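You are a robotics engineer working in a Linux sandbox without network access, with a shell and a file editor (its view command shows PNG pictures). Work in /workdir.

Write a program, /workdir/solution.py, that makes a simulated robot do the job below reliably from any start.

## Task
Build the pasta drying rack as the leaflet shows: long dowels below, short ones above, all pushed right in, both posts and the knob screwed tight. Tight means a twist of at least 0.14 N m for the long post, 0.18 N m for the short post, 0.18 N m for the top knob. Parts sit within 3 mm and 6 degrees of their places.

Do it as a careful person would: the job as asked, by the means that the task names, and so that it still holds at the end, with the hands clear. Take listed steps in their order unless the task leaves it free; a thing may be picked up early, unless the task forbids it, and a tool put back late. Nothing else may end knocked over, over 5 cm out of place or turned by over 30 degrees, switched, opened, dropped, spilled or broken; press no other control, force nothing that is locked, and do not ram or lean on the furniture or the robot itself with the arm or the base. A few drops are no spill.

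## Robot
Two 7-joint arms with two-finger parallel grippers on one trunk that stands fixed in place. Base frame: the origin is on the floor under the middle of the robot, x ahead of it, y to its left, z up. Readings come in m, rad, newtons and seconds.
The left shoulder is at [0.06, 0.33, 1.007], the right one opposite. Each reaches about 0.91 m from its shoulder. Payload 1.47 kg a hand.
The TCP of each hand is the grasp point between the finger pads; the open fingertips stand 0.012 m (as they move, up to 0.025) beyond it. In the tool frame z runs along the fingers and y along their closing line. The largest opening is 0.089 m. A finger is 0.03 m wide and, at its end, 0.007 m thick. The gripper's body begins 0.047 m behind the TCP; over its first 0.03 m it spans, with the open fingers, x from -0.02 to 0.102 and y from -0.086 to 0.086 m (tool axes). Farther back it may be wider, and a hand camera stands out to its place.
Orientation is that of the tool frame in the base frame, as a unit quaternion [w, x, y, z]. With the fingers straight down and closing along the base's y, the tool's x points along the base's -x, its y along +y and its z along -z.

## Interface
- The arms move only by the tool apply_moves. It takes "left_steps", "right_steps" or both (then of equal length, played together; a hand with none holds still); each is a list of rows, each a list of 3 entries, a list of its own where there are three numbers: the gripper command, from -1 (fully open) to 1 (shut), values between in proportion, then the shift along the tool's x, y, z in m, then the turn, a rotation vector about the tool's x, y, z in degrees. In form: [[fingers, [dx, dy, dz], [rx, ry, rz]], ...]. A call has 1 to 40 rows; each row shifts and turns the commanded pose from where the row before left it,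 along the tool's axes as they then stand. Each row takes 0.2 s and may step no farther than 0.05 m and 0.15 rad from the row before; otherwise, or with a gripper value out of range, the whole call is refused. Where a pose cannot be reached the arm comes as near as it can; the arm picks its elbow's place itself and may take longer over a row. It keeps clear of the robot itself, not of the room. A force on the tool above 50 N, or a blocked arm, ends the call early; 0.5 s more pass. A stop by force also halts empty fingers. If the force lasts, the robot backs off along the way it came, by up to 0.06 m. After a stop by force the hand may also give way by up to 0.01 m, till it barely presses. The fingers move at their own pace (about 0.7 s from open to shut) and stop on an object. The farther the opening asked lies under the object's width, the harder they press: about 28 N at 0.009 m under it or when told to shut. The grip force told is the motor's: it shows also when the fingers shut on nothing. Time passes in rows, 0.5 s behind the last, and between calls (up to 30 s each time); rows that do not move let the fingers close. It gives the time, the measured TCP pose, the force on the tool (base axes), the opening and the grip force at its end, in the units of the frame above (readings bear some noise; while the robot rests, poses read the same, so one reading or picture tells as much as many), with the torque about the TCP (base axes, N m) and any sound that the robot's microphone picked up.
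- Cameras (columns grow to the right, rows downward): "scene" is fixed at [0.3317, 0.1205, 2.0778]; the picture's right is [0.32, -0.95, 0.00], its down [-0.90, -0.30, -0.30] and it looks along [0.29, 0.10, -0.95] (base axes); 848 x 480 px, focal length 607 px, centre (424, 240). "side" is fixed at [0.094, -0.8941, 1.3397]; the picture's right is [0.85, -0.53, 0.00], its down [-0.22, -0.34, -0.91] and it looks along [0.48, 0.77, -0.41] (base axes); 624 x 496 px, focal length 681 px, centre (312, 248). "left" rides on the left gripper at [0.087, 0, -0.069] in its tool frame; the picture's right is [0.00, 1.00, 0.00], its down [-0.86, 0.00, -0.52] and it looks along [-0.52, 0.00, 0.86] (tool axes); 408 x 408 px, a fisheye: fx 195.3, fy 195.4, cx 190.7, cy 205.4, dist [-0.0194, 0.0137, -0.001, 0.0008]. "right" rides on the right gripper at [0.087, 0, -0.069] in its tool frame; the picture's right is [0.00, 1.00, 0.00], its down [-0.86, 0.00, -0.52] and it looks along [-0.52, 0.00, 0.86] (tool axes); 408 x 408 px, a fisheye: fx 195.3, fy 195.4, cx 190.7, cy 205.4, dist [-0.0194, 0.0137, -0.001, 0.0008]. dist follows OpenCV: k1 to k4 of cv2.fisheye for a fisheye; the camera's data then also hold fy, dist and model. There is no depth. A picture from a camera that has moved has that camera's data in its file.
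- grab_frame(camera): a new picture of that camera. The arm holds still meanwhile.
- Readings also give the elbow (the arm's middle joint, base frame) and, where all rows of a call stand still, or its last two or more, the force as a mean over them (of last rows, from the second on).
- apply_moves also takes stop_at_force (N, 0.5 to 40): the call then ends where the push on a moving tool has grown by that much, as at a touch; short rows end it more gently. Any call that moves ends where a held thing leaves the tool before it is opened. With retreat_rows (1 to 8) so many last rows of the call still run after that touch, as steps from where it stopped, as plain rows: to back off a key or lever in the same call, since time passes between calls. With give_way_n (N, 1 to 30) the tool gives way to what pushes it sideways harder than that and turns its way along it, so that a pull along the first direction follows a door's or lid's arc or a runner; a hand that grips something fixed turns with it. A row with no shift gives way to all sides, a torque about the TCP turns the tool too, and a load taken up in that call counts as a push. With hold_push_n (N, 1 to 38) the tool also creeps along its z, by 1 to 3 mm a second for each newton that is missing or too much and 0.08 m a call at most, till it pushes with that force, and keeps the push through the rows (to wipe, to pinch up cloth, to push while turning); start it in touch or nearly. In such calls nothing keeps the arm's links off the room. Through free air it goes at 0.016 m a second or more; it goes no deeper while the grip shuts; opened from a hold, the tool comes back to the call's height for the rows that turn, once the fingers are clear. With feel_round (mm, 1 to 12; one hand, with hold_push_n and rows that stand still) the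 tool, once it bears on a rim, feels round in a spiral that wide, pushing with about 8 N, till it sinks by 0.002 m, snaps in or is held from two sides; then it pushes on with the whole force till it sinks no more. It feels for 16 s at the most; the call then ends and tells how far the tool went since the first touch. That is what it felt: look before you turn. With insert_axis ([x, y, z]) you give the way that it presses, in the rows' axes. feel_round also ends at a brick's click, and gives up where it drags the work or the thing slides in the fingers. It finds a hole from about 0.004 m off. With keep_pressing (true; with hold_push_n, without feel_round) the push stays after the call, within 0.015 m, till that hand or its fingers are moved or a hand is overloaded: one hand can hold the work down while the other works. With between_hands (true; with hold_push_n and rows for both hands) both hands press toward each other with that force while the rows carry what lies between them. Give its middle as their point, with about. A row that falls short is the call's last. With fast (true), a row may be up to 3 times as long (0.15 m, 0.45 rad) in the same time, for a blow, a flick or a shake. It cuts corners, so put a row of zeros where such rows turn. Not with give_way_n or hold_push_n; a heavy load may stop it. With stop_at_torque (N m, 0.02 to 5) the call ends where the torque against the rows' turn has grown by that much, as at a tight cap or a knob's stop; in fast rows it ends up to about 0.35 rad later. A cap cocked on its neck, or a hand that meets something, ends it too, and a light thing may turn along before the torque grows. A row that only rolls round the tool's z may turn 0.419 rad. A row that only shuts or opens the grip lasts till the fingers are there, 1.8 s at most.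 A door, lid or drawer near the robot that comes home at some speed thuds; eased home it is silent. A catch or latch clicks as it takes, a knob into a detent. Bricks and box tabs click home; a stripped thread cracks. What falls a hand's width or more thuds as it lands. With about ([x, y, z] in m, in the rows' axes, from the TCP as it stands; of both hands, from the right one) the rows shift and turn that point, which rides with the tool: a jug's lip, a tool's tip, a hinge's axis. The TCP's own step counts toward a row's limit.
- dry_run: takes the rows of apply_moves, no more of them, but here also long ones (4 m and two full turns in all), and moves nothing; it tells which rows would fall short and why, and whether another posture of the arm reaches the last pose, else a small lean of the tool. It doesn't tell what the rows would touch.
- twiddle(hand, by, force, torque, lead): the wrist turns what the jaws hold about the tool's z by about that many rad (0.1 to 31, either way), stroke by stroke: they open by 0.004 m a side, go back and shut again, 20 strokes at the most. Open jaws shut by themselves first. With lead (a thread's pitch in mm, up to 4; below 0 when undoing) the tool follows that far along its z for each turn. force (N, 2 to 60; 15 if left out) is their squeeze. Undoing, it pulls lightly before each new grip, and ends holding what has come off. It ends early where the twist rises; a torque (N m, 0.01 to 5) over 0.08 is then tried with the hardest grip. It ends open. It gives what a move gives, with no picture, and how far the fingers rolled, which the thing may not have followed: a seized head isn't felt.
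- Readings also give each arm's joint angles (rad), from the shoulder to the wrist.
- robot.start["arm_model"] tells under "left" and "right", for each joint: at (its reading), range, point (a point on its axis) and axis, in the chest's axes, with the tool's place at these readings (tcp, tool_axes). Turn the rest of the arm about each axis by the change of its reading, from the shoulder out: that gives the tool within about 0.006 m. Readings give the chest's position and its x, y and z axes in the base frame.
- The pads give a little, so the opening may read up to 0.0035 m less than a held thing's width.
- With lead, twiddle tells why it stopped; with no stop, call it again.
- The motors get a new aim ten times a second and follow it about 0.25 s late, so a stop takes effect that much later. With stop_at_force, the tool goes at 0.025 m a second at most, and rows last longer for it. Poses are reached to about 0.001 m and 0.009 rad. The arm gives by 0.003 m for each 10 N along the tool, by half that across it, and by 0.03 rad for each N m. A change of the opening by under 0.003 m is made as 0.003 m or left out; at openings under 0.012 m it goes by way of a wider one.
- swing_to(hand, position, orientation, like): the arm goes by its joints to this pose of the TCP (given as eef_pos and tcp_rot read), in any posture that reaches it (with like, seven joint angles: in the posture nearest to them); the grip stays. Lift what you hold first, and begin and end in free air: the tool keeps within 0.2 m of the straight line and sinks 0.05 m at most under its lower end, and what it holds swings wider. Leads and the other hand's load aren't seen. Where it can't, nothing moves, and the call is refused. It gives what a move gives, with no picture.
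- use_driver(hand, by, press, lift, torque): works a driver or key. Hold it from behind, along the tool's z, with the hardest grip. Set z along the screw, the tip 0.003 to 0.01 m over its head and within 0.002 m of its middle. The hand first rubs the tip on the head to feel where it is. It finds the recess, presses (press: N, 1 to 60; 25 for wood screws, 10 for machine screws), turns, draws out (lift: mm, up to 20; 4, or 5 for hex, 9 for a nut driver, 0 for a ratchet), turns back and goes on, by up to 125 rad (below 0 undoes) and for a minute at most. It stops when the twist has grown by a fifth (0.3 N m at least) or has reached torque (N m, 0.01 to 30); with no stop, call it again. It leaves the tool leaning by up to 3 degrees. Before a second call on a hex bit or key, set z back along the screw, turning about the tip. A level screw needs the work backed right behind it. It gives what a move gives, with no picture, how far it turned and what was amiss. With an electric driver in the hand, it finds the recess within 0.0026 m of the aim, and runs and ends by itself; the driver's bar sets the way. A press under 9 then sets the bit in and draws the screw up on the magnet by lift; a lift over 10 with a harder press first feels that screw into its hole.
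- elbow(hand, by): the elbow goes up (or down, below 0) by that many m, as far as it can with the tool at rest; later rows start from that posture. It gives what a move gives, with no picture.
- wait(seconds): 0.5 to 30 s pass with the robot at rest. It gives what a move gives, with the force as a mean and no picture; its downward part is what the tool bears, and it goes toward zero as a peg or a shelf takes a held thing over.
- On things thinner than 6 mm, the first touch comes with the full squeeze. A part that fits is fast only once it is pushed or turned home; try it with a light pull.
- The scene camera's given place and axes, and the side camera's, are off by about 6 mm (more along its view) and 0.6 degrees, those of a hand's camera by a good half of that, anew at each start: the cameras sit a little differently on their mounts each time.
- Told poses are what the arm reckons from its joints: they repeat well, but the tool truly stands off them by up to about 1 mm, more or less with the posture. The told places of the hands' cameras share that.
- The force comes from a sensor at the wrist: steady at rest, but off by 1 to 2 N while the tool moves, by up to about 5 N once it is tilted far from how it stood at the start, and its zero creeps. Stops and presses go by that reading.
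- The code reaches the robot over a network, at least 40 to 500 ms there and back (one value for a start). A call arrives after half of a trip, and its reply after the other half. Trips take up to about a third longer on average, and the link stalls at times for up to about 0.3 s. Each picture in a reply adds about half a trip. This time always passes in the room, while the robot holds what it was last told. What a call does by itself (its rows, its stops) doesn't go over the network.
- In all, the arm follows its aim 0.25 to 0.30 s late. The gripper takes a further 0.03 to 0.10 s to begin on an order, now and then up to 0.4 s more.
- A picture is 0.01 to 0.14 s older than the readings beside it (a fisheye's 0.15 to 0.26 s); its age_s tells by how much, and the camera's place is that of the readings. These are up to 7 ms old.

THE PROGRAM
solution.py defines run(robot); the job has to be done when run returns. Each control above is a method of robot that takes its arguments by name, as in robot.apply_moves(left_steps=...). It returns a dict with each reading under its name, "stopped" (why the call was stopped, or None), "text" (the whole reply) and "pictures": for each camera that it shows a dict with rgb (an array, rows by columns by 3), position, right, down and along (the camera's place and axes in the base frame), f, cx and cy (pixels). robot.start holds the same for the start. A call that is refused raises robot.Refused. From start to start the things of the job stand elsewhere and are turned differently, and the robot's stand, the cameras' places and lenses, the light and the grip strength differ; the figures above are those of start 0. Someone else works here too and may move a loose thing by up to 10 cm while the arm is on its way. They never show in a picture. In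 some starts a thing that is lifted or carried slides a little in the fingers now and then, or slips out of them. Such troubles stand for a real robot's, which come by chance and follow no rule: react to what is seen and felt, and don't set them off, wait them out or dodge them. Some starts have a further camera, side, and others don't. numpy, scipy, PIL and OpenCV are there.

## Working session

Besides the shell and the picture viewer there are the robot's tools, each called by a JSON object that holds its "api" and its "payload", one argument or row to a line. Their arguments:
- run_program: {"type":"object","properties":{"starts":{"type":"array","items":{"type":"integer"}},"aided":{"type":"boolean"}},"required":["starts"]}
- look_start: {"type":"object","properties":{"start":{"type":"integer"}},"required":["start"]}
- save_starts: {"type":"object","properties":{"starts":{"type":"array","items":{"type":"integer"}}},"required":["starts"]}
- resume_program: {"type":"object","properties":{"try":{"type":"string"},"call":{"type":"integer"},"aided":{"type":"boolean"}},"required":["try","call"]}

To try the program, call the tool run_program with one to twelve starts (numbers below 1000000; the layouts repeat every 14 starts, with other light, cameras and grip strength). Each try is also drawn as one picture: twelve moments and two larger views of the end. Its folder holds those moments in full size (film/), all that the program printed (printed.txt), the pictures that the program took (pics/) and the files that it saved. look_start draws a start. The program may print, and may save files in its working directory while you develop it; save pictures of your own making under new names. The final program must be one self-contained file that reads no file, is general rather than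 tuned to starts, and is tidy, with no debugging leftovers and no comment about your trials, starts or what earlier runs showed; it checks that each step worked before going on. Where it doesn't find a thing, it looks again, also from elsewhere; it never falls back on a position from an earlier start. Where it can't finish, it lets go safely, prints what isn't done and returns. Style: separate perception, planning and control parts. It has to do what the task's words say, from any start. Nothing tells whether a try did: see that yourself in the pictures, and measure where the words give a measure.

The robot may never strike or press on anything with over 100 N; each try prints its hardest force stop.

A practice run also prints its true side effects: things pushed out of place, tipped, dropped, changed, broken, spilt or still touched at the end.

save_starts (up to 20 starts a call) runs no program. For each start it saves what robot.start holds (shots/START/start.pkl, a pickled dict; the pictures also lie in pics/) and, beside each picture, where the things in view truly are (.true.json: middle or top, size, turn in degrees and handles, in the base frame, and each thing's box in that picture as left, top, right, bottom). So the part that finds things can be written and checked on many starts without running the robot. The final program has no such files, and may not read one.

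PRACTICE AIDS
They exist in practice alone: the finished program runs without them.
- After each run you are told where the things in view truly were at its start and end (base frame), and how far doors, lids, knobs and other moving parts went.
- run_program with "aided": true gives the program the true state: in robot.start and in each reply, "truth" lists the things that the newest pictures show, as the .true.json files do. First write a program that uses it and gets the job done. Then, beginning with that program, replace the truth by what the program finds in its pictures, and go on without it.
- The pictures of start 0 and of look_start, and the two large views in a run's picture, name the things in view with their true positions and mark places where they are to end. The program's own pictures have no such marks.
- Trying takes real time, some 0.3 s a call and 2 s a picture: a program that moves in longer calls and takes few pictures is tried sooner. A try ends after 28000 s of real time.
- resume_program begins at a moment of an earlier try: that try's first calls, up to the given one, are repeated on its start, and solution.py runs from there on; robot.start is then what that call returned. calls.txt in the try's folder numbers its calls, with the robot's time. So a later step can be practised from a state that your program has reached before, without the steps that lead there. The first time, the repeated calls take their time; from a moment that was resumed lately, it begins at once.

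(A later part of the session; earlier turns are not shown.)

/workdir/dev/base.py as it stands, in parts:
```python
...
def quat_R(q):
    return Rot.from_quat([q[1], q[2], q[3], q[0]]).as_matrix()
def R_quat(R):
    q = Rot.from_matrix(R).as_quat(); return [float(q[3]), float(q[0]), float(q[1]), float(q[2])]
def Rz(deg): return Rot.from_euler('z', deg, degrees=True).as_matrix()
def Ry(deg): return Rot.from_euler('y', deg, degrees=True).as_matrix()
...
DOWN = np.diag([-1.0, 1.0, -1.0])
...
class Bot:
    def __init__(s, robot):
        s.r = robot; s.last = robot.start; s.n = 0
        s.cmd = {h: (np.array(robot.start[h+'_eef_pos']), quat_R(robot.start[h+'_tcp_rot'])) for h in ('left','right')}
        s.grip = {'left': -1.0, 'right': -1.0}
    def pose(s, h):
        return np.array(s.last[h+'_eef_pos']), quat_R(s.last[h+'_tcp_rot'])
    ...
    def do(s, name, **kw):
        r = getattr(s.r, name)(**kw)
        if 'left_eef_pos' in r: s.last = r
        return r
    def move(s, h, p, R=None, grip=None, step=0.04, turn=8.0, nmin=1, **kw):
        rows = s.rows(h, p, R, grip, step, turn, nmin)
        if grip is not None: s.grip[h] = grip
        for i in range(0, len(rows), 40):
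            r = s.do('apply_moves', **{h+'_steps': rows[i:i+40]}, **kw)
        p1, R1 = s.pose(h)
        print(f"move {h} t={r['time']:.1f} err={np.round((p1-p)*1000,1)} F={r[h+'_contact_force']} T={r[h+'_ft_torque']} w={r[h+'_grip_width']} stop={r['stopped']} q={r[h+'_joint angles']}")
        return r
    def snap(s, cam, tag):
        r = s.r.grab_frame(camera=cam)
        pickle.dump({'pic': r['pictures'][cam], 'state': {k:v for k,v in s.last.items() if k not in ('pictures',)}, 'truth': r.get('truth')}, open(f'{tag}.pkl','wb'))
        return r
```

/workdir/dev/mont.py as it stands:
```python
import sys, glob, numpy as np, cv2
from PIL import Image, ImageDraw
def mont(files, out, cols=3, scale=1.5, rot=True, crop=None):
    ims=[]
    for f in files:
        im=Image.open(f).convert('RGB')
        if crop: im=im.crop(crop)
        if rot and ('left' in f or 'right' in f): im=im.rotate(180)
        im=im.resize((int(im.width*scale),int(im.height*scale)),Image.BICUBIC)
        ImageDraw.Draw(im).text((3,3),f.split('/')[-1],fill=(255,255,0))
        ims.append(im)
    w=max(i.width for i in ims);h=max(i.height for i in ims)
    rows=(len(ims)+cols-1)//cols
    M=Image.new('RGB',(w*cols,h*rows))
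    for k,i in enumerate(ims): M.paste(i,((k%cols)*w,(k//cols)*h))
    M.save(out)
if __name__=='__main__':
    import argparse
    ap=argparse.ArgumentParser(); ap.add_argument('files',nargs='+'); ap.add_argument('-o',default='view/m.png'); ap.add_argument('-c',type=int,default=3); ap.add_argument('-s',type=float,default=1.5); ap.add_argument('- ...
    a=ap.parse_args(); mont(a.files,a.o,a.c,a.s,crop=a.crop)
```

View /workdir/view/m.png

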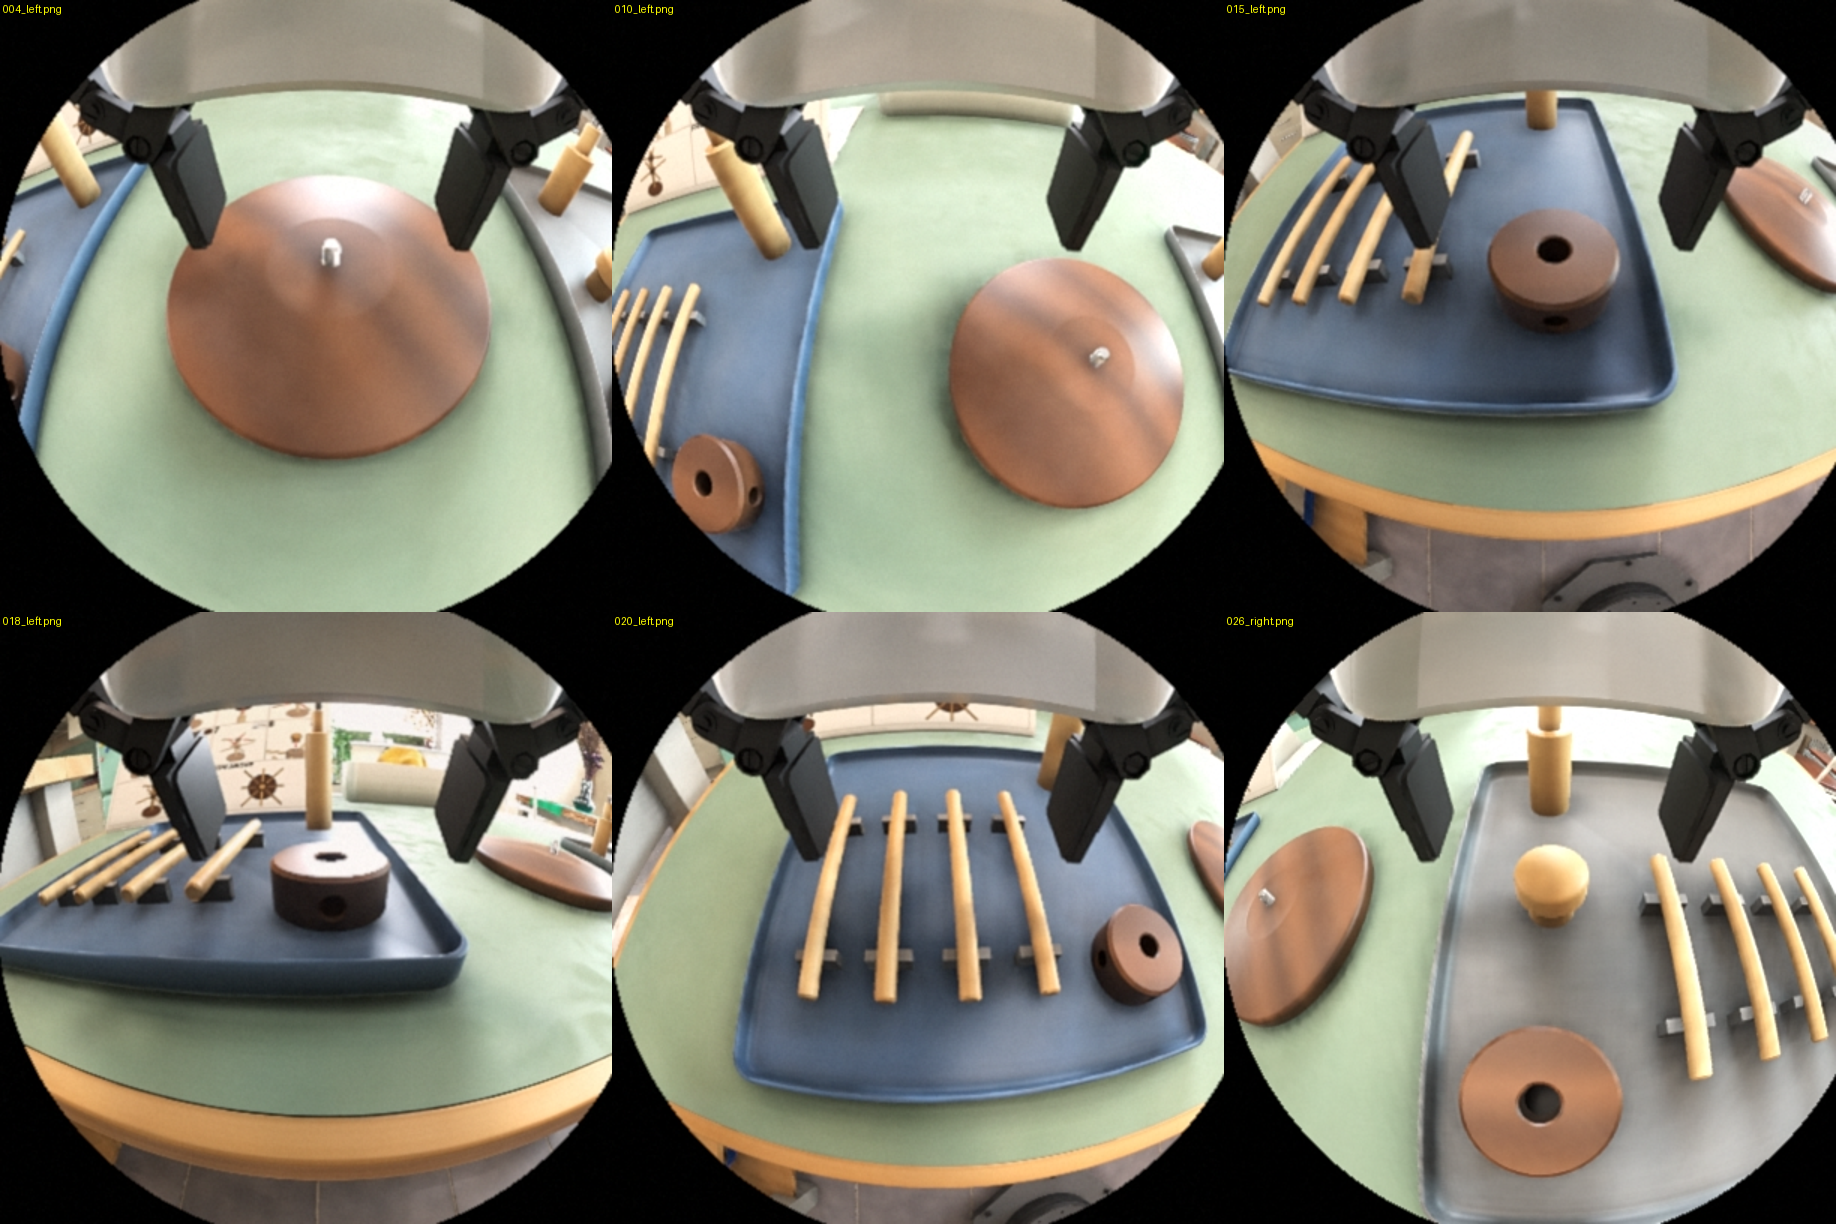

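```bash
cd /workdir; cat > dev/kin.py <<'EOF'
def rodrigues(a, t):
    K = np.array([[0, -a[2], a[1]], [a[2], 0, -a[0]], [-a[1], a[0], 0]])
    return np.eye(3) + np.sin(t) * K + (1 - np.cos(t)) * K @ K

class Kin:
    def __init__(s, start, hand):
        m = start['arm_model'][hand]
        A = np.array(start['chest axes']).T; c = np.array(start['chest position'])
        s.q0 = np.array(m['at']); s.lim = np.array(m['range'])
        s.pt = np.array(m['point']) @ A.T + c
        ax = np.array(m['axis']) @ A.T; s.ax = ax / np.linalg.norm(ax, axis=1)[:, None]
        s.p0 = A @ np.array(m['tcp']) + c
        u, _, vt = np.linalg.svd(A @ np.array(m['tool_axes']).T); s.R0 = u @ vt
    def fk(s, q):
        R, t = np.eye(3), np.zeros(3); pts, axs = [], []
        for i in range(7):
            pts.append(R @ s.pt[i] + t); axs.append(R @ s.ax[i])
            Ri = rodrigues(s.ax[i], q[i] - s.q0[i])
            t = R @ (s.pt[i] - Ri @ s.pt[i]) + t; R = R @ Ri
        return R @ s.p0 + t, R @ s.R0, np.array(pts), np.array(axs)
    def ik(s, p, R, seed, iters=80, rest=None):
        q = np.array(seed, float); rest = q.copy() if rest is None else np.array(rest)
        for it in range(iters):
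            pc, Rc, pts, axs = s.fk(q)
            e = np.r_[p - pc, 0.3 * Rot.from_matrix(R @ Rc.T).as_rotvec()]
            J = np.vstack([np.cross(axs, pc - pts).T, 0.3 * axs.T])
            Jp = J.T @ np.linalg.inv(J @ J.T + 1e-4 * np.eye(6))
            dq = Jp @ e
            if it < iters - 15: dq += 0.2 * (np.eye(7) - np.linalg.pinv(J) @ J) @ (rest - q)
            dq *= min(1, 0.3 / (np.abs(dq).max() + 1e-9))
            q = np.clip(q + dq, s.lim[:, 0] + 0.03, s.lim[:, 1] - 0.03)
        return q, np.linalg.norm(e)
EOF
cat > dev/t_kin.py <<'EOF'
exec(open('dev/base.py').read()); exec(open('dev/kin.py').read())
st=pickle.load(open('shots/3/start.pkl','rb'))
for tag in ['a0','a1','a4','a5','a7','a9']:
    d=pickle.load(open(f'runs/002_start3/{tag}.pkl','rb'))['state']
    for h in ('left','right'):
        k=Kin(st,h); p,R,pts,axs=k.fk(d[h+'_joint angles'])
        print(tag,h,np.round((p-d[h+'_eef_pos'])*1000,1), np.round(np.degrees(Rot.from_matrix(R.T@quat_R(d[h+'_tcp_rot'])).magnitude()),2), np.round(pts[3],3), d[h+'_elbow'])
for h in ('left','right'):
    k=Kin(st,h); p,R,pts,axs=k.fk(np.zeros(7)); print(h,np.round(p,3),np.round(R,2)); print(np.round(pts,4)); print(np.round(axs,2))
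# table edge
for s in range(14):
    st=pickle.load(open(f'shots/{s}/start.pkl','rb')); c=st['pictures']['scene']
    xs=np.arange(1.2,0.4,-0.002); ys=np.arange(0.9,-0.7,-0.002)
    X,Y=np.meshgrid(xs,ys,indexing='ij'); P=np.stack([X,Y,np.full_like(X,0.74)],-1)-c['position']
    z=P@c['along']; u=c['cx']+c['f']*(P@c['right'])/z; v=c['cy']+c['f']*(P@c['down'])/z
    im=cv2.remap(c['rgb'],u.astype('f4'),v.astype('f4'),cv2.INTER_LINEAR)
    for x in np.arange(0.5,1.2,0.1): cv2.line(im,(0,int(round((1.2-x)/0.002))),(800,int(round((1.2-x)/0.002))),(255,0,0),1); cv2.putText(im,'%.1f'%x,(0,int((1.2-x)/0.002)),0,0.4,(255,0,0))
    for y in np.arange(-0.6,0.9,0.2): cv2.line(im,(int(round((0.9-y)/0.002)),380),(int(round((0.9-y)/0.002)),400),(255,0,0),1); cv2.putText(im,'%.1f'%y,(int((0.9-y)/0.002),395),0,0.4,(255,0,0))
    cv2.imwrite(f'view/top{s}.png',im[...,::-1])
EOF
python3 dev/t_kin.py; python3 dev/mont.py view/top0.png view/top3.png view/top7.png view/top10.png view/top12.png view/top13.png -c 2 -s 1
```

```text
a0 left [0.1 0.3 0.3] 0.15 [0.303 0.199 1.119] [0.3032, 0.199, 1.1191]
a0 right [ 0.   0.4 -0.2] 0.15 [ 0.107 -0.508  1.241] [0.1071, -0.508, 1.241]
a1 left [-0.   0.   0.1] 0.09 [0.322 0.191 1.029] [0.322, 0.1911, 1.0292]
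a1 right [0.5 0.2 0.5] 0.19 [ 0.107 -0.508  1.241] [0.1071, -0.508, 1.241]
a4 left [-0.3 -0.3 -0.7] 0.14 [0.253 0.286 1.229] [0.2529, 0.2859, 1.2291]
a4 right [ 0.   0.  -0.3] 0.1 [ 0.106 -0.508  1.241] [0.1059, -0.5079, 1.2411]
a5 left [-0.2  0.4 -0.2] 0.07 [0.198 0.253 1.259] [0.198, 0.253, 1.2591]
a5 right [-0.1 -0.3 -0.4] 0.08 [ 0.107 -0.507  1.242] [0.107, -0.5071, 1.2421]
a7 left [0.  0.1 0. ] 0.11 [0.075 0.456 1.276] [0.075, 0.456, 1.2759]
a7 right [-0.3  0.3  0.2] 0.11 [ 0.28  -0.431  1.181] [0.2799, -0.431, 1.1799]
a9 left [0.1 0.2 0.2] 0.06 [0.075 0.456 1.276] [0.075, 0.456, 1.2759]
a9 right [ 0.1 -0.3  0.9] 0.07 [ 0.321 -0.405  1.128] [0.321, -0.4052, 1.1279]
left [-0.041  0.33   1.889] [[-1. -0.  0.]
 [ 0. -1.  0.]
 [ 0.  0.  1.]]
[[ 0.06    0.33    1.007 ]
 [ 0.06    0.33    1.007 ]
 [ 0.06    0.33    1.2999]
 [ 0.1125  0.3299  1.3   ]
 [ 0.0351  0.33    1.6425]
 [ 0.0351  0.33    1.6425]
 [-0.0409  0.33    1.7396]]
[[ 0.  0. -1.]
 [ 0.  1.  0.]
 [-0. -0. -1.]
 [ 0.  1.  0.]
 [-0.  0. -1.]
 [ 0.  1. -0.]
 [-0. -0. -1.]]
right [-0.041 -0.33   1.889] [[-1. -0.  0.]
 [ 0. -1. -0.]
 [ 0. -0.  1.]]
[[ 0.0598 -0.33    1.007 ]
 [ 0.0598 -0.33    1.007 ]
 [ 0.0598 -0.33    1.3001]
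 [ 0.1123 -0.3301  1.3   ]
 [ 0.0349 -0.33    1.6426]
 [ 0.0349 -0.33    1.6426]
 [-0.0411 -0.33    1.7395]]
[[ 0.  0.  1.]
 [ 0.  1.  0.]
 [-0.  0.  1.]
 [ 0.  1. -0.]
 [-0.  0.  1.]
 [ 0.  1. -0.]
 [ 0. -0.  1.]]
```

View /workdir/view/m.png

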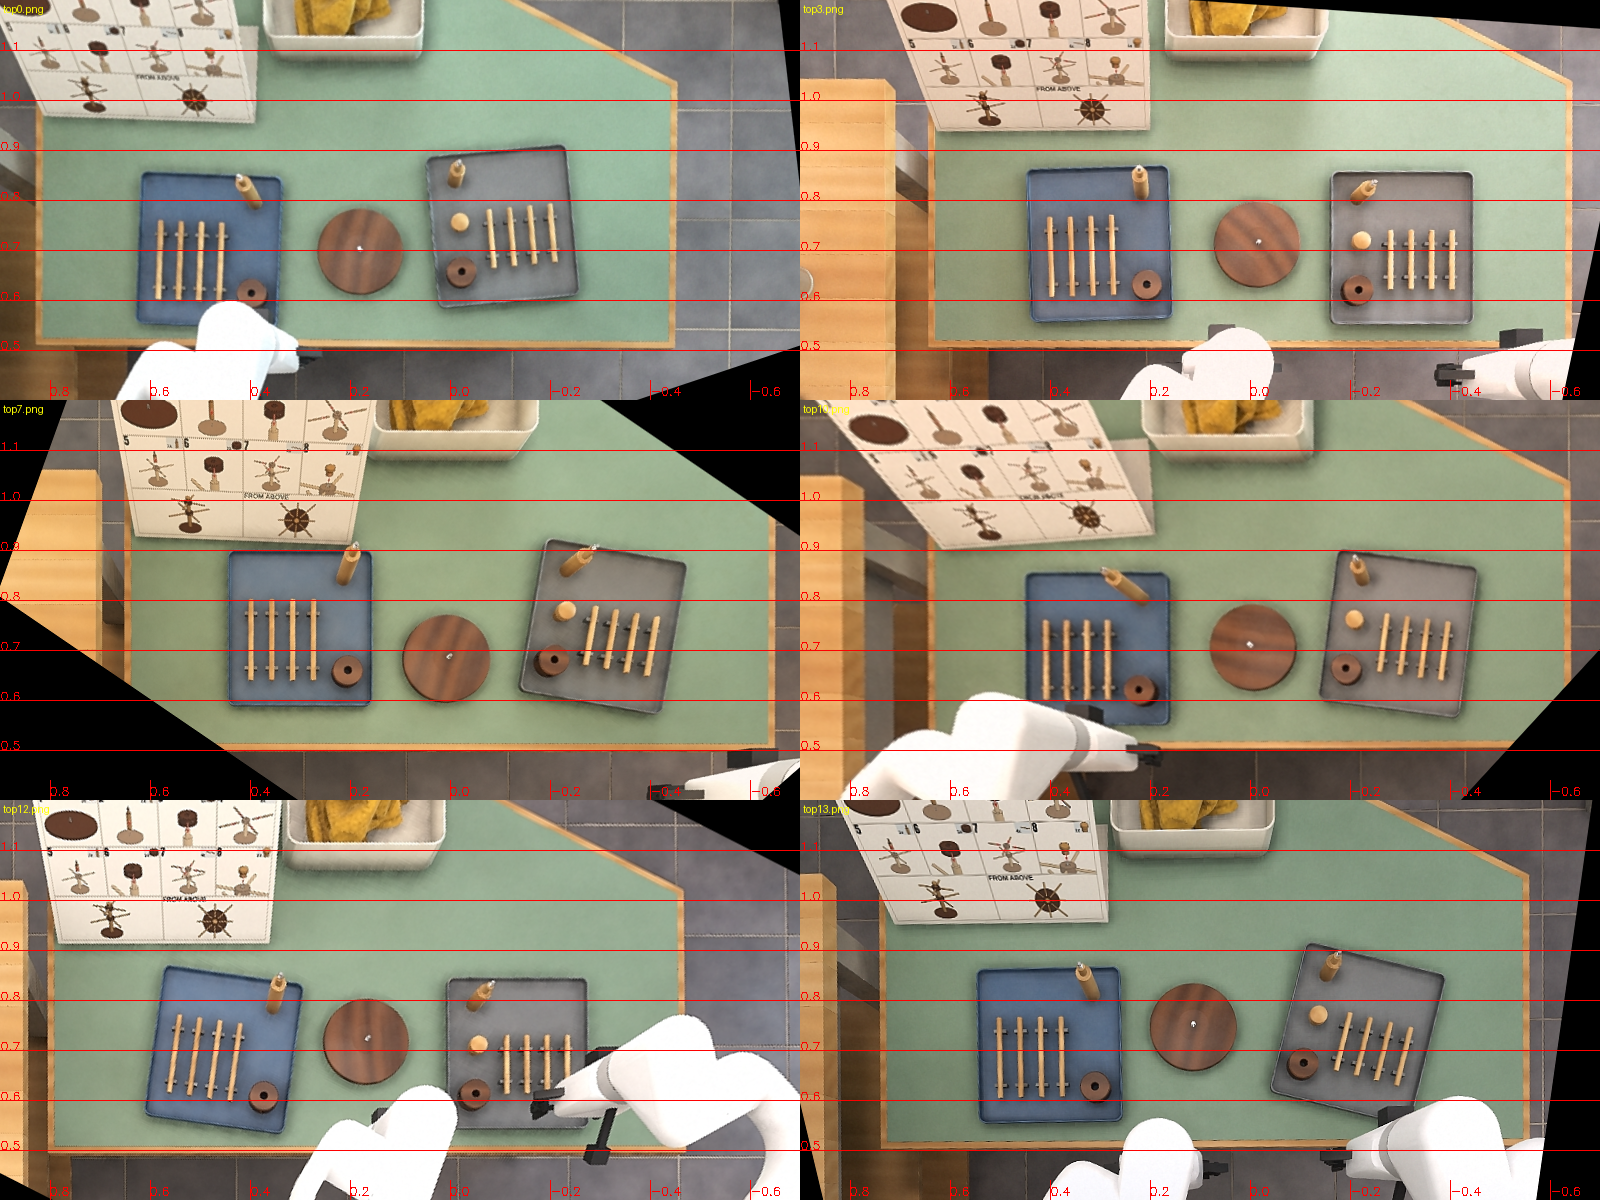

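```bash
cd /workdir; cat > dev/xb.py <<'EOF'
def gcmd(w): return float(np.clip(1 - 2*w/0.089, -1, 1))
def top_R(heading, pitch=0.0):
    """camera on the far / upper side; fingers tipped toward the heading"""
    return Rz(heading) @ Ry(-pitch) @ DOWN @ Rz(180)
class XB(Bot):
    def __init__(s, robot):
        super().__init__(robot); s.T = {}
        for h in ('left','right'):
            s.grip[h] = gcmd(s.last[h+'_grip_width']) if s.last[h+'_finger_force'] < 5 else 1.0
        s.upd(robot.start.get('truth'))
    def upd(s, T):
        seen = {}
        for t in T or []: seen.setdefault(t['name'], []).append(t)
        s.T.update(seen)
    def truth(s, *names, cam='side'):
        r = s.r.grab_frame(camera=cam); s.upd(r.get('truth'))
        now = set(t['name'] for t in r.get('truth') or [])
        for n in names:
            for t in s.T.get(n, []): print('   TRUE' if n in now else '   old ', n, t['centre'], 'yaw', t['yaw'], 'tilt', t['tilt'], t['foot_top_z'], {k:v for k,v in t.items() if k not in ('name','centre','yaw','tilt','foot_top_z','size','box')} or '')
    def get(s, n, i=0): return np.array(s.T[n][i]['centre'])
    def show(s, h, r, tag=''):
        p, R = s.pose(h)
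        extra = [l for l in r['text'].split('\n') if not l.startswith(('left_','right_','time','chest','left joints','right joints'))]
        print(f"{tag} {h[0]} t={r['time']:.1f} p={np.round(p,4)} F={r[h+'_contact_force']} T={r[h+'_ft_torque']} w={r[h+'_grip_width']} gf={r[h+'_finger_force']} stop={r['stopped']}", extra or '')
    def move(s, h, p, R=None, grip=None, step=0.04, turn=8.0, nmin=1, quiet=False, **kw):
        rows = s.rows(h, p, R, grip, step, turn, nmin)
        if grip is not None: s.grip[h] = grip
        for i in range(0, len(rows), 40):
            r = s.do('apply_moves', **{h+'_steps': rows[i:i+40]}, **kw)
        e = (s.pose(h)[0]-p)*1000
        if not quiet or np.linalg.norm(e) > 3 or r['stopped']: s.show(h, r, f"move err={np.round(e,1)}")
        return r
    def go(s, h, p, R=None, **kw): return s.move(h, p, R, quiet=True, **kw)
    def rel(s, h, d, **kw): return s.move(h, s.pose(h)[0]+np.array(d), None, **kw)
    def fingers(s, h, g, n=1):
        s.grip[h] = g
        r = s.do('apply_moves', **{h+'_steps': [[g,[0,0,0],[0,0,0]]]*n}); s.show(h, r, 'grip'); return r
    def press(s, h, n=5, **kw):
        r = s.do('apply_moves', **{h+'_steps': [[s.grip[h],[0,0,0],[0,0,0]]]*n}, **kw); s.show(h, r, 'press'); return r
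    def swing(s, h, p, R, like=None):
        kw = {} if like is None else {'like': [float(x) for x in like]}
        r = s.do('swing_to', hand=h, position=[float(x) for x in p], orientation=R_quat(R), **kw)
        print('swing', h, r['time'], np.round((s.pose(h)[0]-p)*1000,1), r[h+'_joint angles'], r['stopped']); return r
EOF
cat > dev/e2.py <<'EOF'
def run(robot):
    b = XB(robot); L='left'; Rr='right'
    foot = b.get('drying rack foot'); lp = b.get('long post')
    b.swing(L, [0.55,0.15,0.98], top_R(-20, 15), like=[0.3,0.3,0,1.6,0,1.2,0.3])
    for d in ([0,0,0],[0,0,0],[0.0005,0,0],[0.0005,0,0],[0.0005,0,0],[0.0005,0,0],[-0.0005,0,0],[-0.0005,0,0],[-0.0005,0,0],[-0.0005,0,0]):
        r = b.do('apply_moves', left_steps=[[-1,d,[0,0,0]]]); print(d, r['left_eef_pos'], r['left_tcp_rot'])
    R = top_R(-20, 15)
    b.go(L, [foot[0], foot[1], 0.84], R, grip=gcmd(0.03)); b.snap(L,'b0')
    tip = np.array([foot[0], foot[1], 0.766])
    b.move(L, tip - R[:,2]*0.022 + [0,0,0.003], R, step=0.02, stop_at_force=5)
    b.fingers(L, 1); b.snap(L,'b1')
    b.rel(L, [0.61-foot[0], 0.01, 0], step=0.015)
    b.truth('drying rack foot')
    b.fingers(L, gcmd(0.03)); b.rel(L,[0,0,0.17]); b.truth('drying rack foot')
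    R = top_R(-9, 35)
    b.go(L, [lp[0]-0.06, lp[1], 0.95], R, grip=gcmd(0.07)); b.snap(L,'b2')
    b.go(L, [lp[0]-0.04, lp[1], 0.89], R); b.snap(L,'b3')
    b.move(L, [lp[0], lp[1], 0.83], R, step=0.02); b.snap(L,'b4')
    b.fingers(L, 1); b.rel(L,[0,0,0.05]); b.truth('long post'); b.snap(L,'b5')
    b.rel(L, [-0.11,0,0]); b.rel(L,[0,0,-0.04]); b.rel(L,[0,0,-0.02], stop_at_force=4, step=0.005)
    b.fingers(L, gcmd(0.06)); b.move(L, b.pose(L)[0]-R[:,2]*0.08); b.truth('long post')
    lp = b.get('long post'); R = top_R(0,0)
    b.go(L, [lp[0]-0.02,lp[1],0.93], R); b.go(L, [lp[0],lp[1],0.93], R); b.snap(L,'b6')
    b.move(L, [lp[0],lp[1],0.852], R, step=0.02); b.snap(L,'b7')
    b.fingers(L, 1); b.rel(L,[0,0,0.07]); b.truth('long post'); b.snap(L,'b8')
    foot = b.get('drying rack foot')
    b.go(L, [foot[0],foot[1],0.922], R); b.move(L, [foot[0],foot[1],0.89], R); b.snap(L,'b9'); b.truth('long post','drying rack foot')
    b.move(L, [foot[0],foot[1],0.86], R, step=0.003, stop_at_force=3); b.truth('long post','drying rack foot'); b.snap(L,'b10')
EOF
cat dev/base.py dev/xb.py dev/e2.py > solution.py
```

```text
(no output)
```

{"api": "run_program", "payload": {
  "starts": [3],
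  "aided": true
}}

```text
start 3: the program ran to its end; ended at 63 s after 53 calls; force stops 0; side effects: pr long post is still touched; picture: runs/003_start3/film.png
truly, at the start (base frame, m): drying rack foot middle [0.703, -0.012, 0.757], turned 43.0 degrees; hub middle [0.62, 0.205, 0.758], turned -88.0 degrees; long dowel middle [0.678, 0.272, 0.761], turned -88.0 degrees; long dowel middle [0.677, 0.312, 0.761], turned -88.0 degrees; long dowel middle [0.676, 0.352, 0.761], turned -88.0 degrees; long dowel middle [0.675, 0.392, 0.761], turned -88.0 degrees; hub middle [0.61, -0.205, 0.758], turned -90.0 degrees; short dowel middle [0.67, -0.27, 0.761], turned -90.0 degrees; short dowel middle [0.67, -0.31, 0.761], turned -90.0 degrees; short dowel middle [0.67, -0.35, 0.761], turned -90.0 degrees; short dowel middle [0.67, -0.39, 0.761], turned -90.0 degrees; long post middle [0.805, 0.216, 0.816], turned -88.0 degrees; short post middle [0.795, -0.21, 0.795], turned -90.0 degrees; top knob middle [0.705, -0.21, 0.763], turned -90.0 degrees; grey rack tray middle [0.695, -0.295, 0.749], turned -90.0 degrees; blue rack tray middle [0.702, 0.298, 0.749], turned -88.0 degrees
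truly, at the end (base frame, m): drying rack foot middle [0.642, -0.018, 0.757], turned 44.0 degrees; hub middle [0.62, 0.205, 0.758], turned -88.0 degrees; long dowel middle [0.678, 0.272, 0.761], turned -88.0 degrees; long dowel middle [0.677, 0.312, 0.761], turned -88.0 degrees; long dowel middle [0.676, 0.352, 0.761], turned -88.0 degrees; long dowel middle [0.675, 0.392, 0.761], turned -88.0 degrees; hub middle [0.61, -0.205, 0.758], turned -90.0 degrees; short dowel middle [0.67, -0.27, 0.761], turned -90.0 degrees; short dowel middle [0.67, -0.31, 0.761], turned -90.0 degrees; short dowel middle [0.67, -0.35, 0.761], turned -90.0 degrees; short dowel middle [0.67, -0.39, 0.761], turned -90.0 degrees; long post middle [0.641, -0.018, 0.844], turned -88.0 degrees; short post middle [0.795, -0.21, 0.795], turned -90.0 degrees; top knob middle [0.705, -0.21, 0.763], turned -90.0 degrees; grey rack tray middle [0.695, -0.295, 0.749], turned -90.0 degrees; blue rack tray middle [0.702, 0.298, 0.749], turned -88.0 degrees
.8055 0.2165 0.8809] F=[0.3, 0.2, -0.4] T=[-0.02, -0.02, -0.02] w=0.0273 gf=27.7 stop=None 
   TRUE long post [0.805, 0.217, 0.866] yaw -88.0 tilt 0 [0.795, 0.938] 
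move err=[ 0.7  0.  -0.3] l t=40.0 p=[0.6962 0.2165 0.8806] F=[0.0, -0.1, -0.5] T=[0.02, -0.07, 0.0] w=0.0273 gf=28.2 stop=None 
move err=[ 0.  -0.3  0.2] l t=41.2 p=[0.6962 0.2162 0.8408] F=[0.3, 0.1, -0.6] T=[0.0, -0.03, -0.01] w=0.0273 gf=27.5 stop=None 
move err=[0.8 0.2 9.8] l t=43.0 p=[0.697  0.2164 0.8306] F=[-0.3, 0.3, 0.5] T=[0.02, -0.04, -0.01] w=0.0273 gf=27.9 stop=stopped in row 5 (left hand): the force on the tool changed by as much as was asked; the commanded pose now lies on the row's line, as far along as the tool got ["stopped in row 5 (left hand): the force on the tool changed by as much as was asked; the commanded pose now lies on the row's line, as far along as the tool got"]
grip l t=44.4 p=[0.6962 0.2164 0.8307] F=[-0.1, 0.1, 0.0] T=[0.0, -0.08, 0.0] w=0.0595 gf=0.0 stop=None 
move err=[0.3 0.3 0.1] l t=45.9 p=[0.6512 0.2239 0.8963] F=[0.3, 0.3, -0.1] T=[-0.01, -0.04, -0.03] w=0.0595 gf=0.1 stop=None 
   TRUE long post [0.697, 0.216, 0.816] yaw -88.0 tilt 0 [0.745, 0.888] 
move err=[-0.4  1.1 -1.1] l t=51.6 p=[0.6966 0.2171 0.8509] F=[-0.4, -0.2, 0.2] T=[0.05, -0.08, 0.0] w=0.0595 gf=0.0 stop=None 
grip l t=53.9 p=[0.6966 0.2171 0.8511] F=[0.0, -0.1, 0.0] T=[0.02, -0.02, -0.01] w=0.028 gf=28.1 stop=None 
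move err=[ 0.4  0.  -0.6] l t=55.1 p=[0.697  0.2171 0.9205] F=[-0.2, -0.5, -0.9] T=[0.07, -0.02, 0.0] w=0.028 gf=27.7 stop=None 
   TRUE long post [0.697, 0.217, 0.887] yaw -88.0 tilt 1 [0.815, 0.959] 
move err=[-0.2  0.6 -0.7] l t=59.2 p=[ 0.6408 -0.0174  0.8893] F=[0.2, -0.8, -1.2] T=[0.13, 0.03, -0.01] w=0.028 gf=27.8 stop=None 
   TRUE long post [0.641, -0.018, 0.856] yaw -88.0 tilt 1 [0.784, 0.927] 
   TRUE drying rack foot [0.641, -0.018, 0.757] yaw 44.0 tilt 0 [0.74, 0.774] 
move err=[ 0.7  0.5 19. ] l t=62.0 p=[ 0.6417 -0.0175  0.879 ] F=[0.1, -0.3, -0.9] T=[0.04, 0.0, 0.0] w=0.028 gf=28.2 stop=stopped in row 7 (left hand): the force on the tool changed by as much as was asked; the commanded pose now lies on the row's line, as far along as the tool got ["stopped in row 7 (left hand): the force on the tool changed by as much as was asked; the commanded pose now lies on the row's line, as far along as the tool got"]
   TRUE long post [0.641, -0.018, 0.845] yaw -88.0 tilt 0 [0.773, 0.916] 
   TRUE drying rack foot [0.642, -0.018, 0.757] yaw 44.0 tilt 0 [0.74, 0.774]
```

```bash
cd /workdir; head -32 runs/003_start3/printed.txt | cut -c1-220; tail -3 runs/003_start3/calls.txt; ls runs/003_start3/pics/*left.png; python3 dev/mont.py $(ls runs/003_start3/pics/*left.png | sed -n '3p;5p;6p;9p;10p;12p') -s 1.3
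```

```text
swing left 3.8 [ 0.  -0.3 -0.6] [0.321, -0.01, 0.031, 2.098, 0.002, 0.796, 0.0] None
[0, 0, 0] [0.55, 0.1496, 0.9797] [0.023, 0.976, -0.173, 0.127]
[0, 0, 0] [0.55, 0.1496, 0.9796] [0.023, 0.976, -0.173, 0.127]
[0.0005, 0, 0] [0.55, 0.1496, 0.9796] [0.023, 0.976, -0.173, 0.127]
[0.0005, 0, 0] [0.5511, 0.1498, 0.9798] [0.023, 0.976, -0.173, 0.127]
[0.0005, 0, 0] [0.5511, 0.1497, 0.981] [0.023, 0.976, -0.173, 0.127]
[0.0005, 0, 0] [0.552, 0.1498, 0.9806] [0.023, 0.976, -0.173, 0.127]
[-0.0005, 0, 0] [0.5518, 0.1498, 0.9807] [0.023, 0.976, -0.173, 0.127]
[-0.0005, 0, 0] [0.5508, 0.1496, 0.9808] [0.023, 0.976, -0.173, 0.127]
[-0.0005, 0, 0] [0.5509, 0.1496, 0.9796] [0.023, 0.976, -0.173, 0.127]
[-0.0005, 0, 0] [0.5497, 0.1497, 0.9797] [0.023, 0.976, -0.173, 0.127]
move err=[ 0.8 -0.3  0.3] l t=19.0 p=[ 0.6984 -0.0104  0.7906] F=[0.0, 0.1, 0.1] T=[0.0, -0.02, 0.0] w=0.0301 gf=0.1 stop=None 
grip l t=20.4 p=[ 0.6985 -0.0103  0.7907] F=[0.0, -0.1, 0.2] T=[0.02, -0.03, 0.0] w=0.0 gf=22.9 stop=None 
move err=[-0.2  0.6 -0.1] l t=22.9 p=[6.053e-01 3.000e-04 7.906e-01] F=[-0.3, -0.3, 0.4] T=[0.07, -0.05, 0.0] w=0.0 gf=22.6 stop=None 
   TRUE drying rack foot [0.641, -0.018, 0.757] yaw 44.0 tilt 0 [0.74, 0.774] 
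grip l t=24.4 p=[6.053e-01 3.000e-04 7.906e-01] F=[-0.1, 0.1, 0.0] T=[0.0, -0.04, 0.0] w=0.0301 gf=0.0 stop=None 
move err=[-0.7 -0.3  0.3] l t=26.3 p=[ 0.6046 -0.      0.9609] F=[0.2, -0.2, 0.1] T=[0.03, -0.01, 0.0] w=0.0301 gf=0.0 stop=None 
   TRUE drying rack foot [0.641, -0.018, 0.757] yaw 44.0 tilt 0 [0.74, 0.774] 
move err=[0.9 0.2 1.2] l t=33.9 p=[0.8059 0.2162 0.8312] F=[-0.3, 0.1, 0.4] T=[0.0, -0.07, -0.01] w=0.07 gf=0.0 stop=None 
grip l t=36.0 p=[0.8053 0.2169 0.8306] F=[0.0, 0.2, 0.1] T=[0.03, -0.06, -0.01] w=0.0273 gf=28.1 stop=None 
move err=[ 0.2 -0.4  0.3] l t=37.2 p=[0.8055 0.2165 0.8809] F=[0.3, 0.2, -0.4] T=[-0.02, -0.02, -0.02] w=0.0273 gf=27.7 stop=None 
   TRUE long post [0.805, 0.217, 0.866] yaw -88.0 tilt 0 [0.795, 0.938] 
move err=[ 0.7  0.  -0.3] l t=40.0 p=[0.6962 0.2165 0.8806] F=[0.0, -0.1, -0.5] T=[0.02, -0.07, 0.0] w=0.0273 gf=28.2 stop=None 
move err=[ 0.  -0.3  0.2] l t=41.2 p=[0.6962 0.2162 0.8408] F=[0.3, 0.1, -0.6] T=[0.0, -0.03, -0.01] w=0.0273 gf=27.5 stop=None 
move err=[0.8 0.2 9.8] l t=43.0 p=[0.697  0.2164 0.8306] F=[-0.3, 0.3, 0.5] T=[0.02, -0.04, -0.01] w=0.0273 gf=27.9 stop=stopped in row 5 (left hand): the force on the tool changed by as much as was asked; the commanded 
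grip l t=44.4 p=[0.6962 0.2164 0.8307] F=[-0.1, 0.1, 0.0] T=[0.0, -0.08, 0.0] w=0.0595 gf=0.0 stop=None 
move err=[0.3 0.3 0.1] l t=45.9 p=[0.6512 0.2239 0.8963] F=[0.3, 0.3, -0.1] T=[-0.01, -0.04, -0.03] w=0.0595 gf=0.1 stop=None 
   TRUE long post [0.697, 0.216, 0.816] yaw -88.0 tilt 0 [0.745, 0.888] 
move err=[-0.4  1.1 -1.1] l t=51.6 p=[0.6966 0.2171 0.8509] F=[-0.4, -0.2, 0.2] T=[0.05, -0.08, 0.0] w=0.0595 gf=0.0 stop=None 
grip l t=53.9 p=[0.6966 0.2171 0.8511] F=[0.0, -0.1, 0.0] T=[0.02, -0.02, -0.01] w=0.028 gf=28.1 stop=None 
move err=[ 0.4  0.  -0.6] l t=55.1 p=[0.697  0.2171 0.9205] F=[-0.2, -0.5, -0.9] T=[0.07, -0.02, 0.0] w=0.028 gf=27.7 stop=None 
   TRUE long post [0.697, 0.217, 0.887] yaw -88.0 tilt 1 [0.815, 0.959] 
51 62.0 s apply_moves
52 62.3 s grab_frame
53 62.8 s grab_frame
runs/003_start3/pics/000_left.png
runs/003_start3/pics/015_left.png
runs/003_start3/pics/019_left.png
runs/003_start3/pics/028_left.png
runs/003_start3/pics/030_left.png
runs/003_start3/pics/032_left.png
runs/003_start3/pics/037_left.png
runs/003_start3/pics/048_left.png
runs/003_start3/pics/050_left.png
runs/003_start3/pics/055_left.png
runs/003_start3/pics/059_left.png
runs/003_start3/pics/063_left.png
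```

View /workdir/view/m.png

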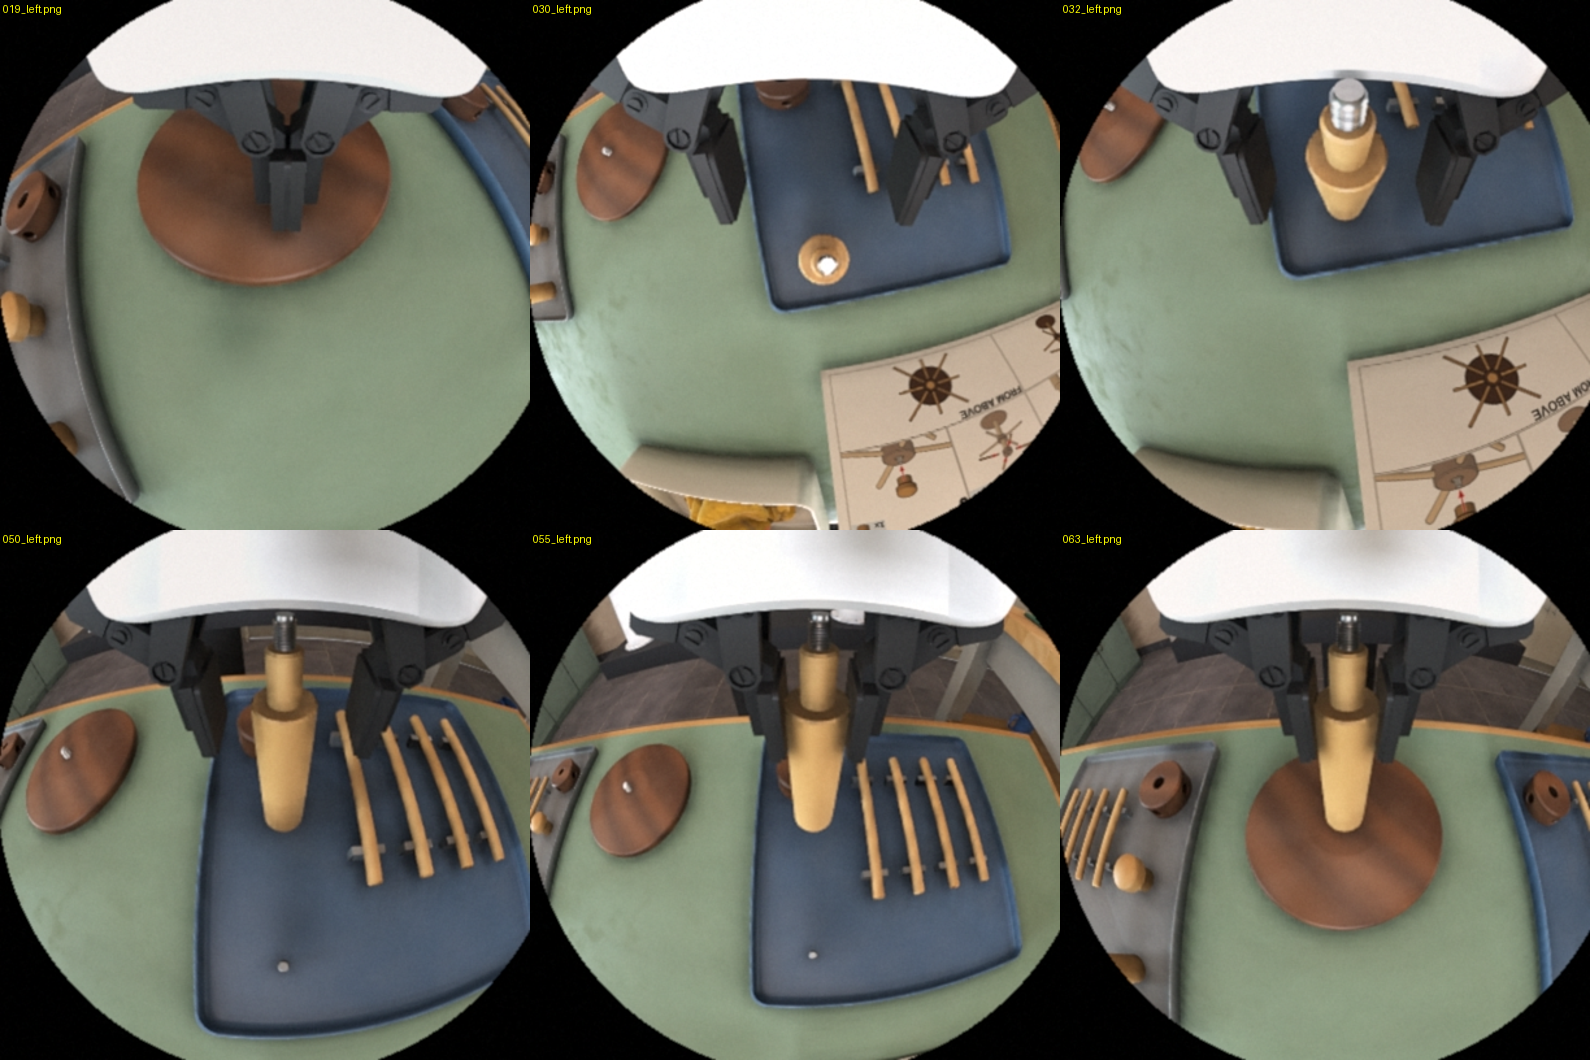

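```bash
cd /workdir; cat > dev/e3.py <<'EOF'
def run(robot):
    b = XB(robot); L='left'; Rr='right'
    b.truth('long post','drying rack foot')
    foot = b.get('drying rack foot')
    b.press(L, 3, hold_push_n=4); b.truth('long post','drying rack foot')
    r = b.do('twiddle', hand=L, by=6.28, force=15, torque=0.07, lead=1.25); b.show(L, r, 'tw'); print(r.keys())
    b.truth('long post','drying rack foot')
    for k in range(3):
        r = b.do('twiddle', hand=L, by=25, force=15, torque=0.25, lead=1.25); b.show(L, r, 'tw'); print(r[L+'_joint angles'])
        b.truth('long post','drying rack foot')
    b.snap(L,'c0')
EOF
cat dev/base.py dev/xb.py dev/e3.py > solution.py
```

```text
(no output)
```

{"api": "resume_program", "payload": {
  "try": "runs/003_start3",
  "call": 51,
  "aided": true
}}

```text
start 3: the program ran to its end; ended at 295 s after 12 calls; force stops 0; side effects: none; picture: runs/004_start3/film.png
truly, at the start (base frame, m): drying rack foot middle [0.703, -0.012, 0.757], turned 43.0 degrees; hub middle [0.62, 0.205, 0.758], turned -88.0 degrees; long dowel middle [0.678, 0.272, 0.761], turned -88.0 degrees; long dowel middle [0.677, 0.312, 0.761], turned -88.0 degrees; long dowel middle [0.676, 0.352, 0.761], turned -88.0 degrees; long dowel middle [0.675, 0.392, 0.761], turned -88.0 degrees; hub middle [0.61, -0.205, 0.758], turned -90.0 degrees; short dowel middle [0.67, -0.27, 0.761], turned -90.0 degrees; short dowel middle [0.67, -0.31, 0.761], turned -90.0 degrees; short dowel middle [0.67, -0.35, 0.761], turned -90.0 degrees; short dowel middle [0.67, -0.39, 0.761], turned -90.0 degrees; long post middle [0.805, 0.216, 0.816], turned -88.0 degrees; short post middle [0.795, -0.21, 0.795], turned -90.0 degrees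; top knob middle [0.705, -0.21, 0.763], turned -90.0 degrees; grey rack tray middle [0.695, -0.295, 0.749], turned -90.0 degrees; blue rack tray middle [0.702, 0.298, 0.749], turned -88.0 degrees
truly, at the end (base frame, m): drying rack foot middle [0.644, -0.024, 0.757], turned -140.0 degrees; hub middle [0.62, 0.205, 0.758], turned -88.0 degrees; long dowel middle [0.678, 0.272, 0.761], turned -88.0 degrees; long dowel middle [0.677, 0.312, 0.761], turned -88.0 degrees; long dowel middle [0.676, 0.352, 0.761], turned -88.0 degrees; long dowel middle [0.675, 0.392, 0.761], turned -88.0 degrees; hub middle [0.61, -0.205, 0.758], turned -90.0 degrees; short dowel middle [0.67, -0.27, 0.761], turned -90.0 degrees; short dowel middle [0.67, -0.31, 0.761], turned -90.0 degrees; short dowel middle [0.67, -0.35, 0.761], turned -90.0 degrees; short dowel middle [0.67, -0.39, 0.761], turned -90.0 degrees; long post middle [0.644, -0.024, 0.834], turned 88.0 degrees; short post middle [0.795, -0.21, 0.795], turned -90.0 degrees; top knob middle [0.705, -0.21, 0.763], turned -90.0 degrees; grey rack tray middle [0.695, -0.295, 0.749], turned -90.0 degrees; blue rack tray middle [0.702, 0.298, 0.749], turned -88.0 degrees
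   TRUE long post [0.641, -0.018, 0.845] yaw -88.0 tilt 0 [0.773, 0.916] 
   TRUE drying rack foot [0.642, -0.018, 0.757] yaw 44.0 tilt 0 [0.74, 0.774] 
press l t=64.1 p=[ 0.6412 -0.0181  0.872 ] F=[0.1, 0.1, -0.8] T=[0.02, 0.01, 0.0] w=0.028 gf=27.3 stop=None 
   TRUE long post [0.641, -0.018, 0.837] yaw -87.0 tilt 0 [0.766, 0.909] 
   TRUE drying rack foot [0.641, -0.018, 0.757] yaw 44.0 tilt 0 [0.74, 0.774] 
tw l t=83.8 p=[ 0.6414 -0.0183  0.8704] F=[0.0, -0.1, 0.1] T=[0.02, -0.01, 0.0] w=0.0416 gf=0.0 stop=None ['fingers rolled: 6.283', 'strokes: 3']
dict_keys(['stopped', 'text', 'time', 'left_eef_pos', 'left_tcp_rot', 'left_contact_force', 'left_mean force', 'left_ft_torque', 'left_grip_width', 'left_finger_force', 'left_joint angles', 'left_elbow', 'right_eef_pos', 'right_tcp_rot', 'right_contact_force', 'right_mean force', 'right_ft_torque', 'right_grip_width', 'right_finger_force', 'right_joint angles', 'right_elbow', 'chest position', 'chest axes', 'fingers rolled', 'strokes', 'truth', 'pictures'])
   TRUE long post [0.641, -0.018, 0.836] yaw -87.0 tilt 0 [0.765, 0.908] 
   TRUE drying rack foot [0.641, -0.018, 0.757] yaw 42.0 tilt 0 [0.74, 0.774] 
tw l t=154.2 p=[ 0.6416 -0.0177  0.8675] F=[0.0, -0.2, -0.2] T=[0.03, -0.01, 0.0] w=0.0416 gf=0.0 stop=None ['fingers rolled: 13.945', 'strokes: 7']
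[0.41, 0.862, 0.229, 1.072, -0.188, 1.232, -0.754]
   TRUE long post [0.641, -0.018, 0.834] yaw 172.0 tilt 0 [0.762, 0.905] 
   TRUE drying rack foot [0.641, -0.018, 0.757] yaw -56.0 tilt 0 [0.74, 0.774] 
tw l t=221.1 p=[ 0.6452 -0.0204  0.8611] F=[0.2, -0.1, -0.4] T=[0.02, 0.03, 0.0] w=0.0416 gf=0.0 stop=None ['fingers rolled: 17.802', 'strokes: 7']
[0.243, 0.942, 0.56, 1.044, -0.475, 1.269, -2.733]
   TRUE long post [0.644, -0.02, 0.834] yaw -23.0 tilt 0 [0.762, 0.905] 
   TRUE drying rack foot [0.644, -0.02, 0.757] yaw 108.0 tilt 0 [0.74, 0.774] 
tw l t=294.3 p=[ 0.6447 -0.0216  0.8593] F=[0.1, 0.0, -0.5] T=[0.0, 0.01, 0.0] w=0.0416 gf=0.1 stop=None ['fingers rolled: 11.065', 'strokes: 8']
[0.361, 0.899, 0.325, 1.052, -0.269, 1.229, -1.311]
   TRUE long post [0.644, -0.024, 0.834] yaw 88.0 tilt 0 [0.762, 0.905] 
   TRUE drying rack foot [0.644, -0.024, 0.757] yaw -140.0 tilt 0 [0.74, 0.774]
```

```bash
cd /workdir; cat > dev/e4.py <<'EOF'
def run(robot):
    b = XB(robot); L='left'; Rr='right'
    b.truth('long post','drying rack foot')
    b.press(L, 5, hold_push_n=6); b.truth('long post','drying rack foot')
    def roll(deg, n, **kw):
        r = b.do('apply_moves', left_steps=[[b.grip[L],[0,0,0],[0,0,deg/n]]]*n, **kw)
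        b.show(L, r, f'roll {deg} q7={r["left_joint angles"][6]}'); return r
    total = 0
    for k in range(4):
        q7 = b.last['left_joint angles'][6]
        deg = np.degrees(q7+2.9)
        r = roll(deg, int(deg/20)+1, hold_push_n=12, stop_at_torque=0.15)
        b.truth('long post','drying rack foot')
        if r['stopped']: break
        b.fingers(L, gcmd(0.04))
        roll(-330, 15)
        b.fingers(L, 1)
    for k in range(8):
        roll(5, 2, hold_push_n=15); b.truth('long post','drying rack foot')
    b.fingers(L, gcmd(0.05)); b.rel(L,[0,0,0.08]); b.truth('long post','drying rack foot')
EOF
cat dev/base.py dev/xb.py dev/e4.py > solution.py
```

```text
(no output)
```

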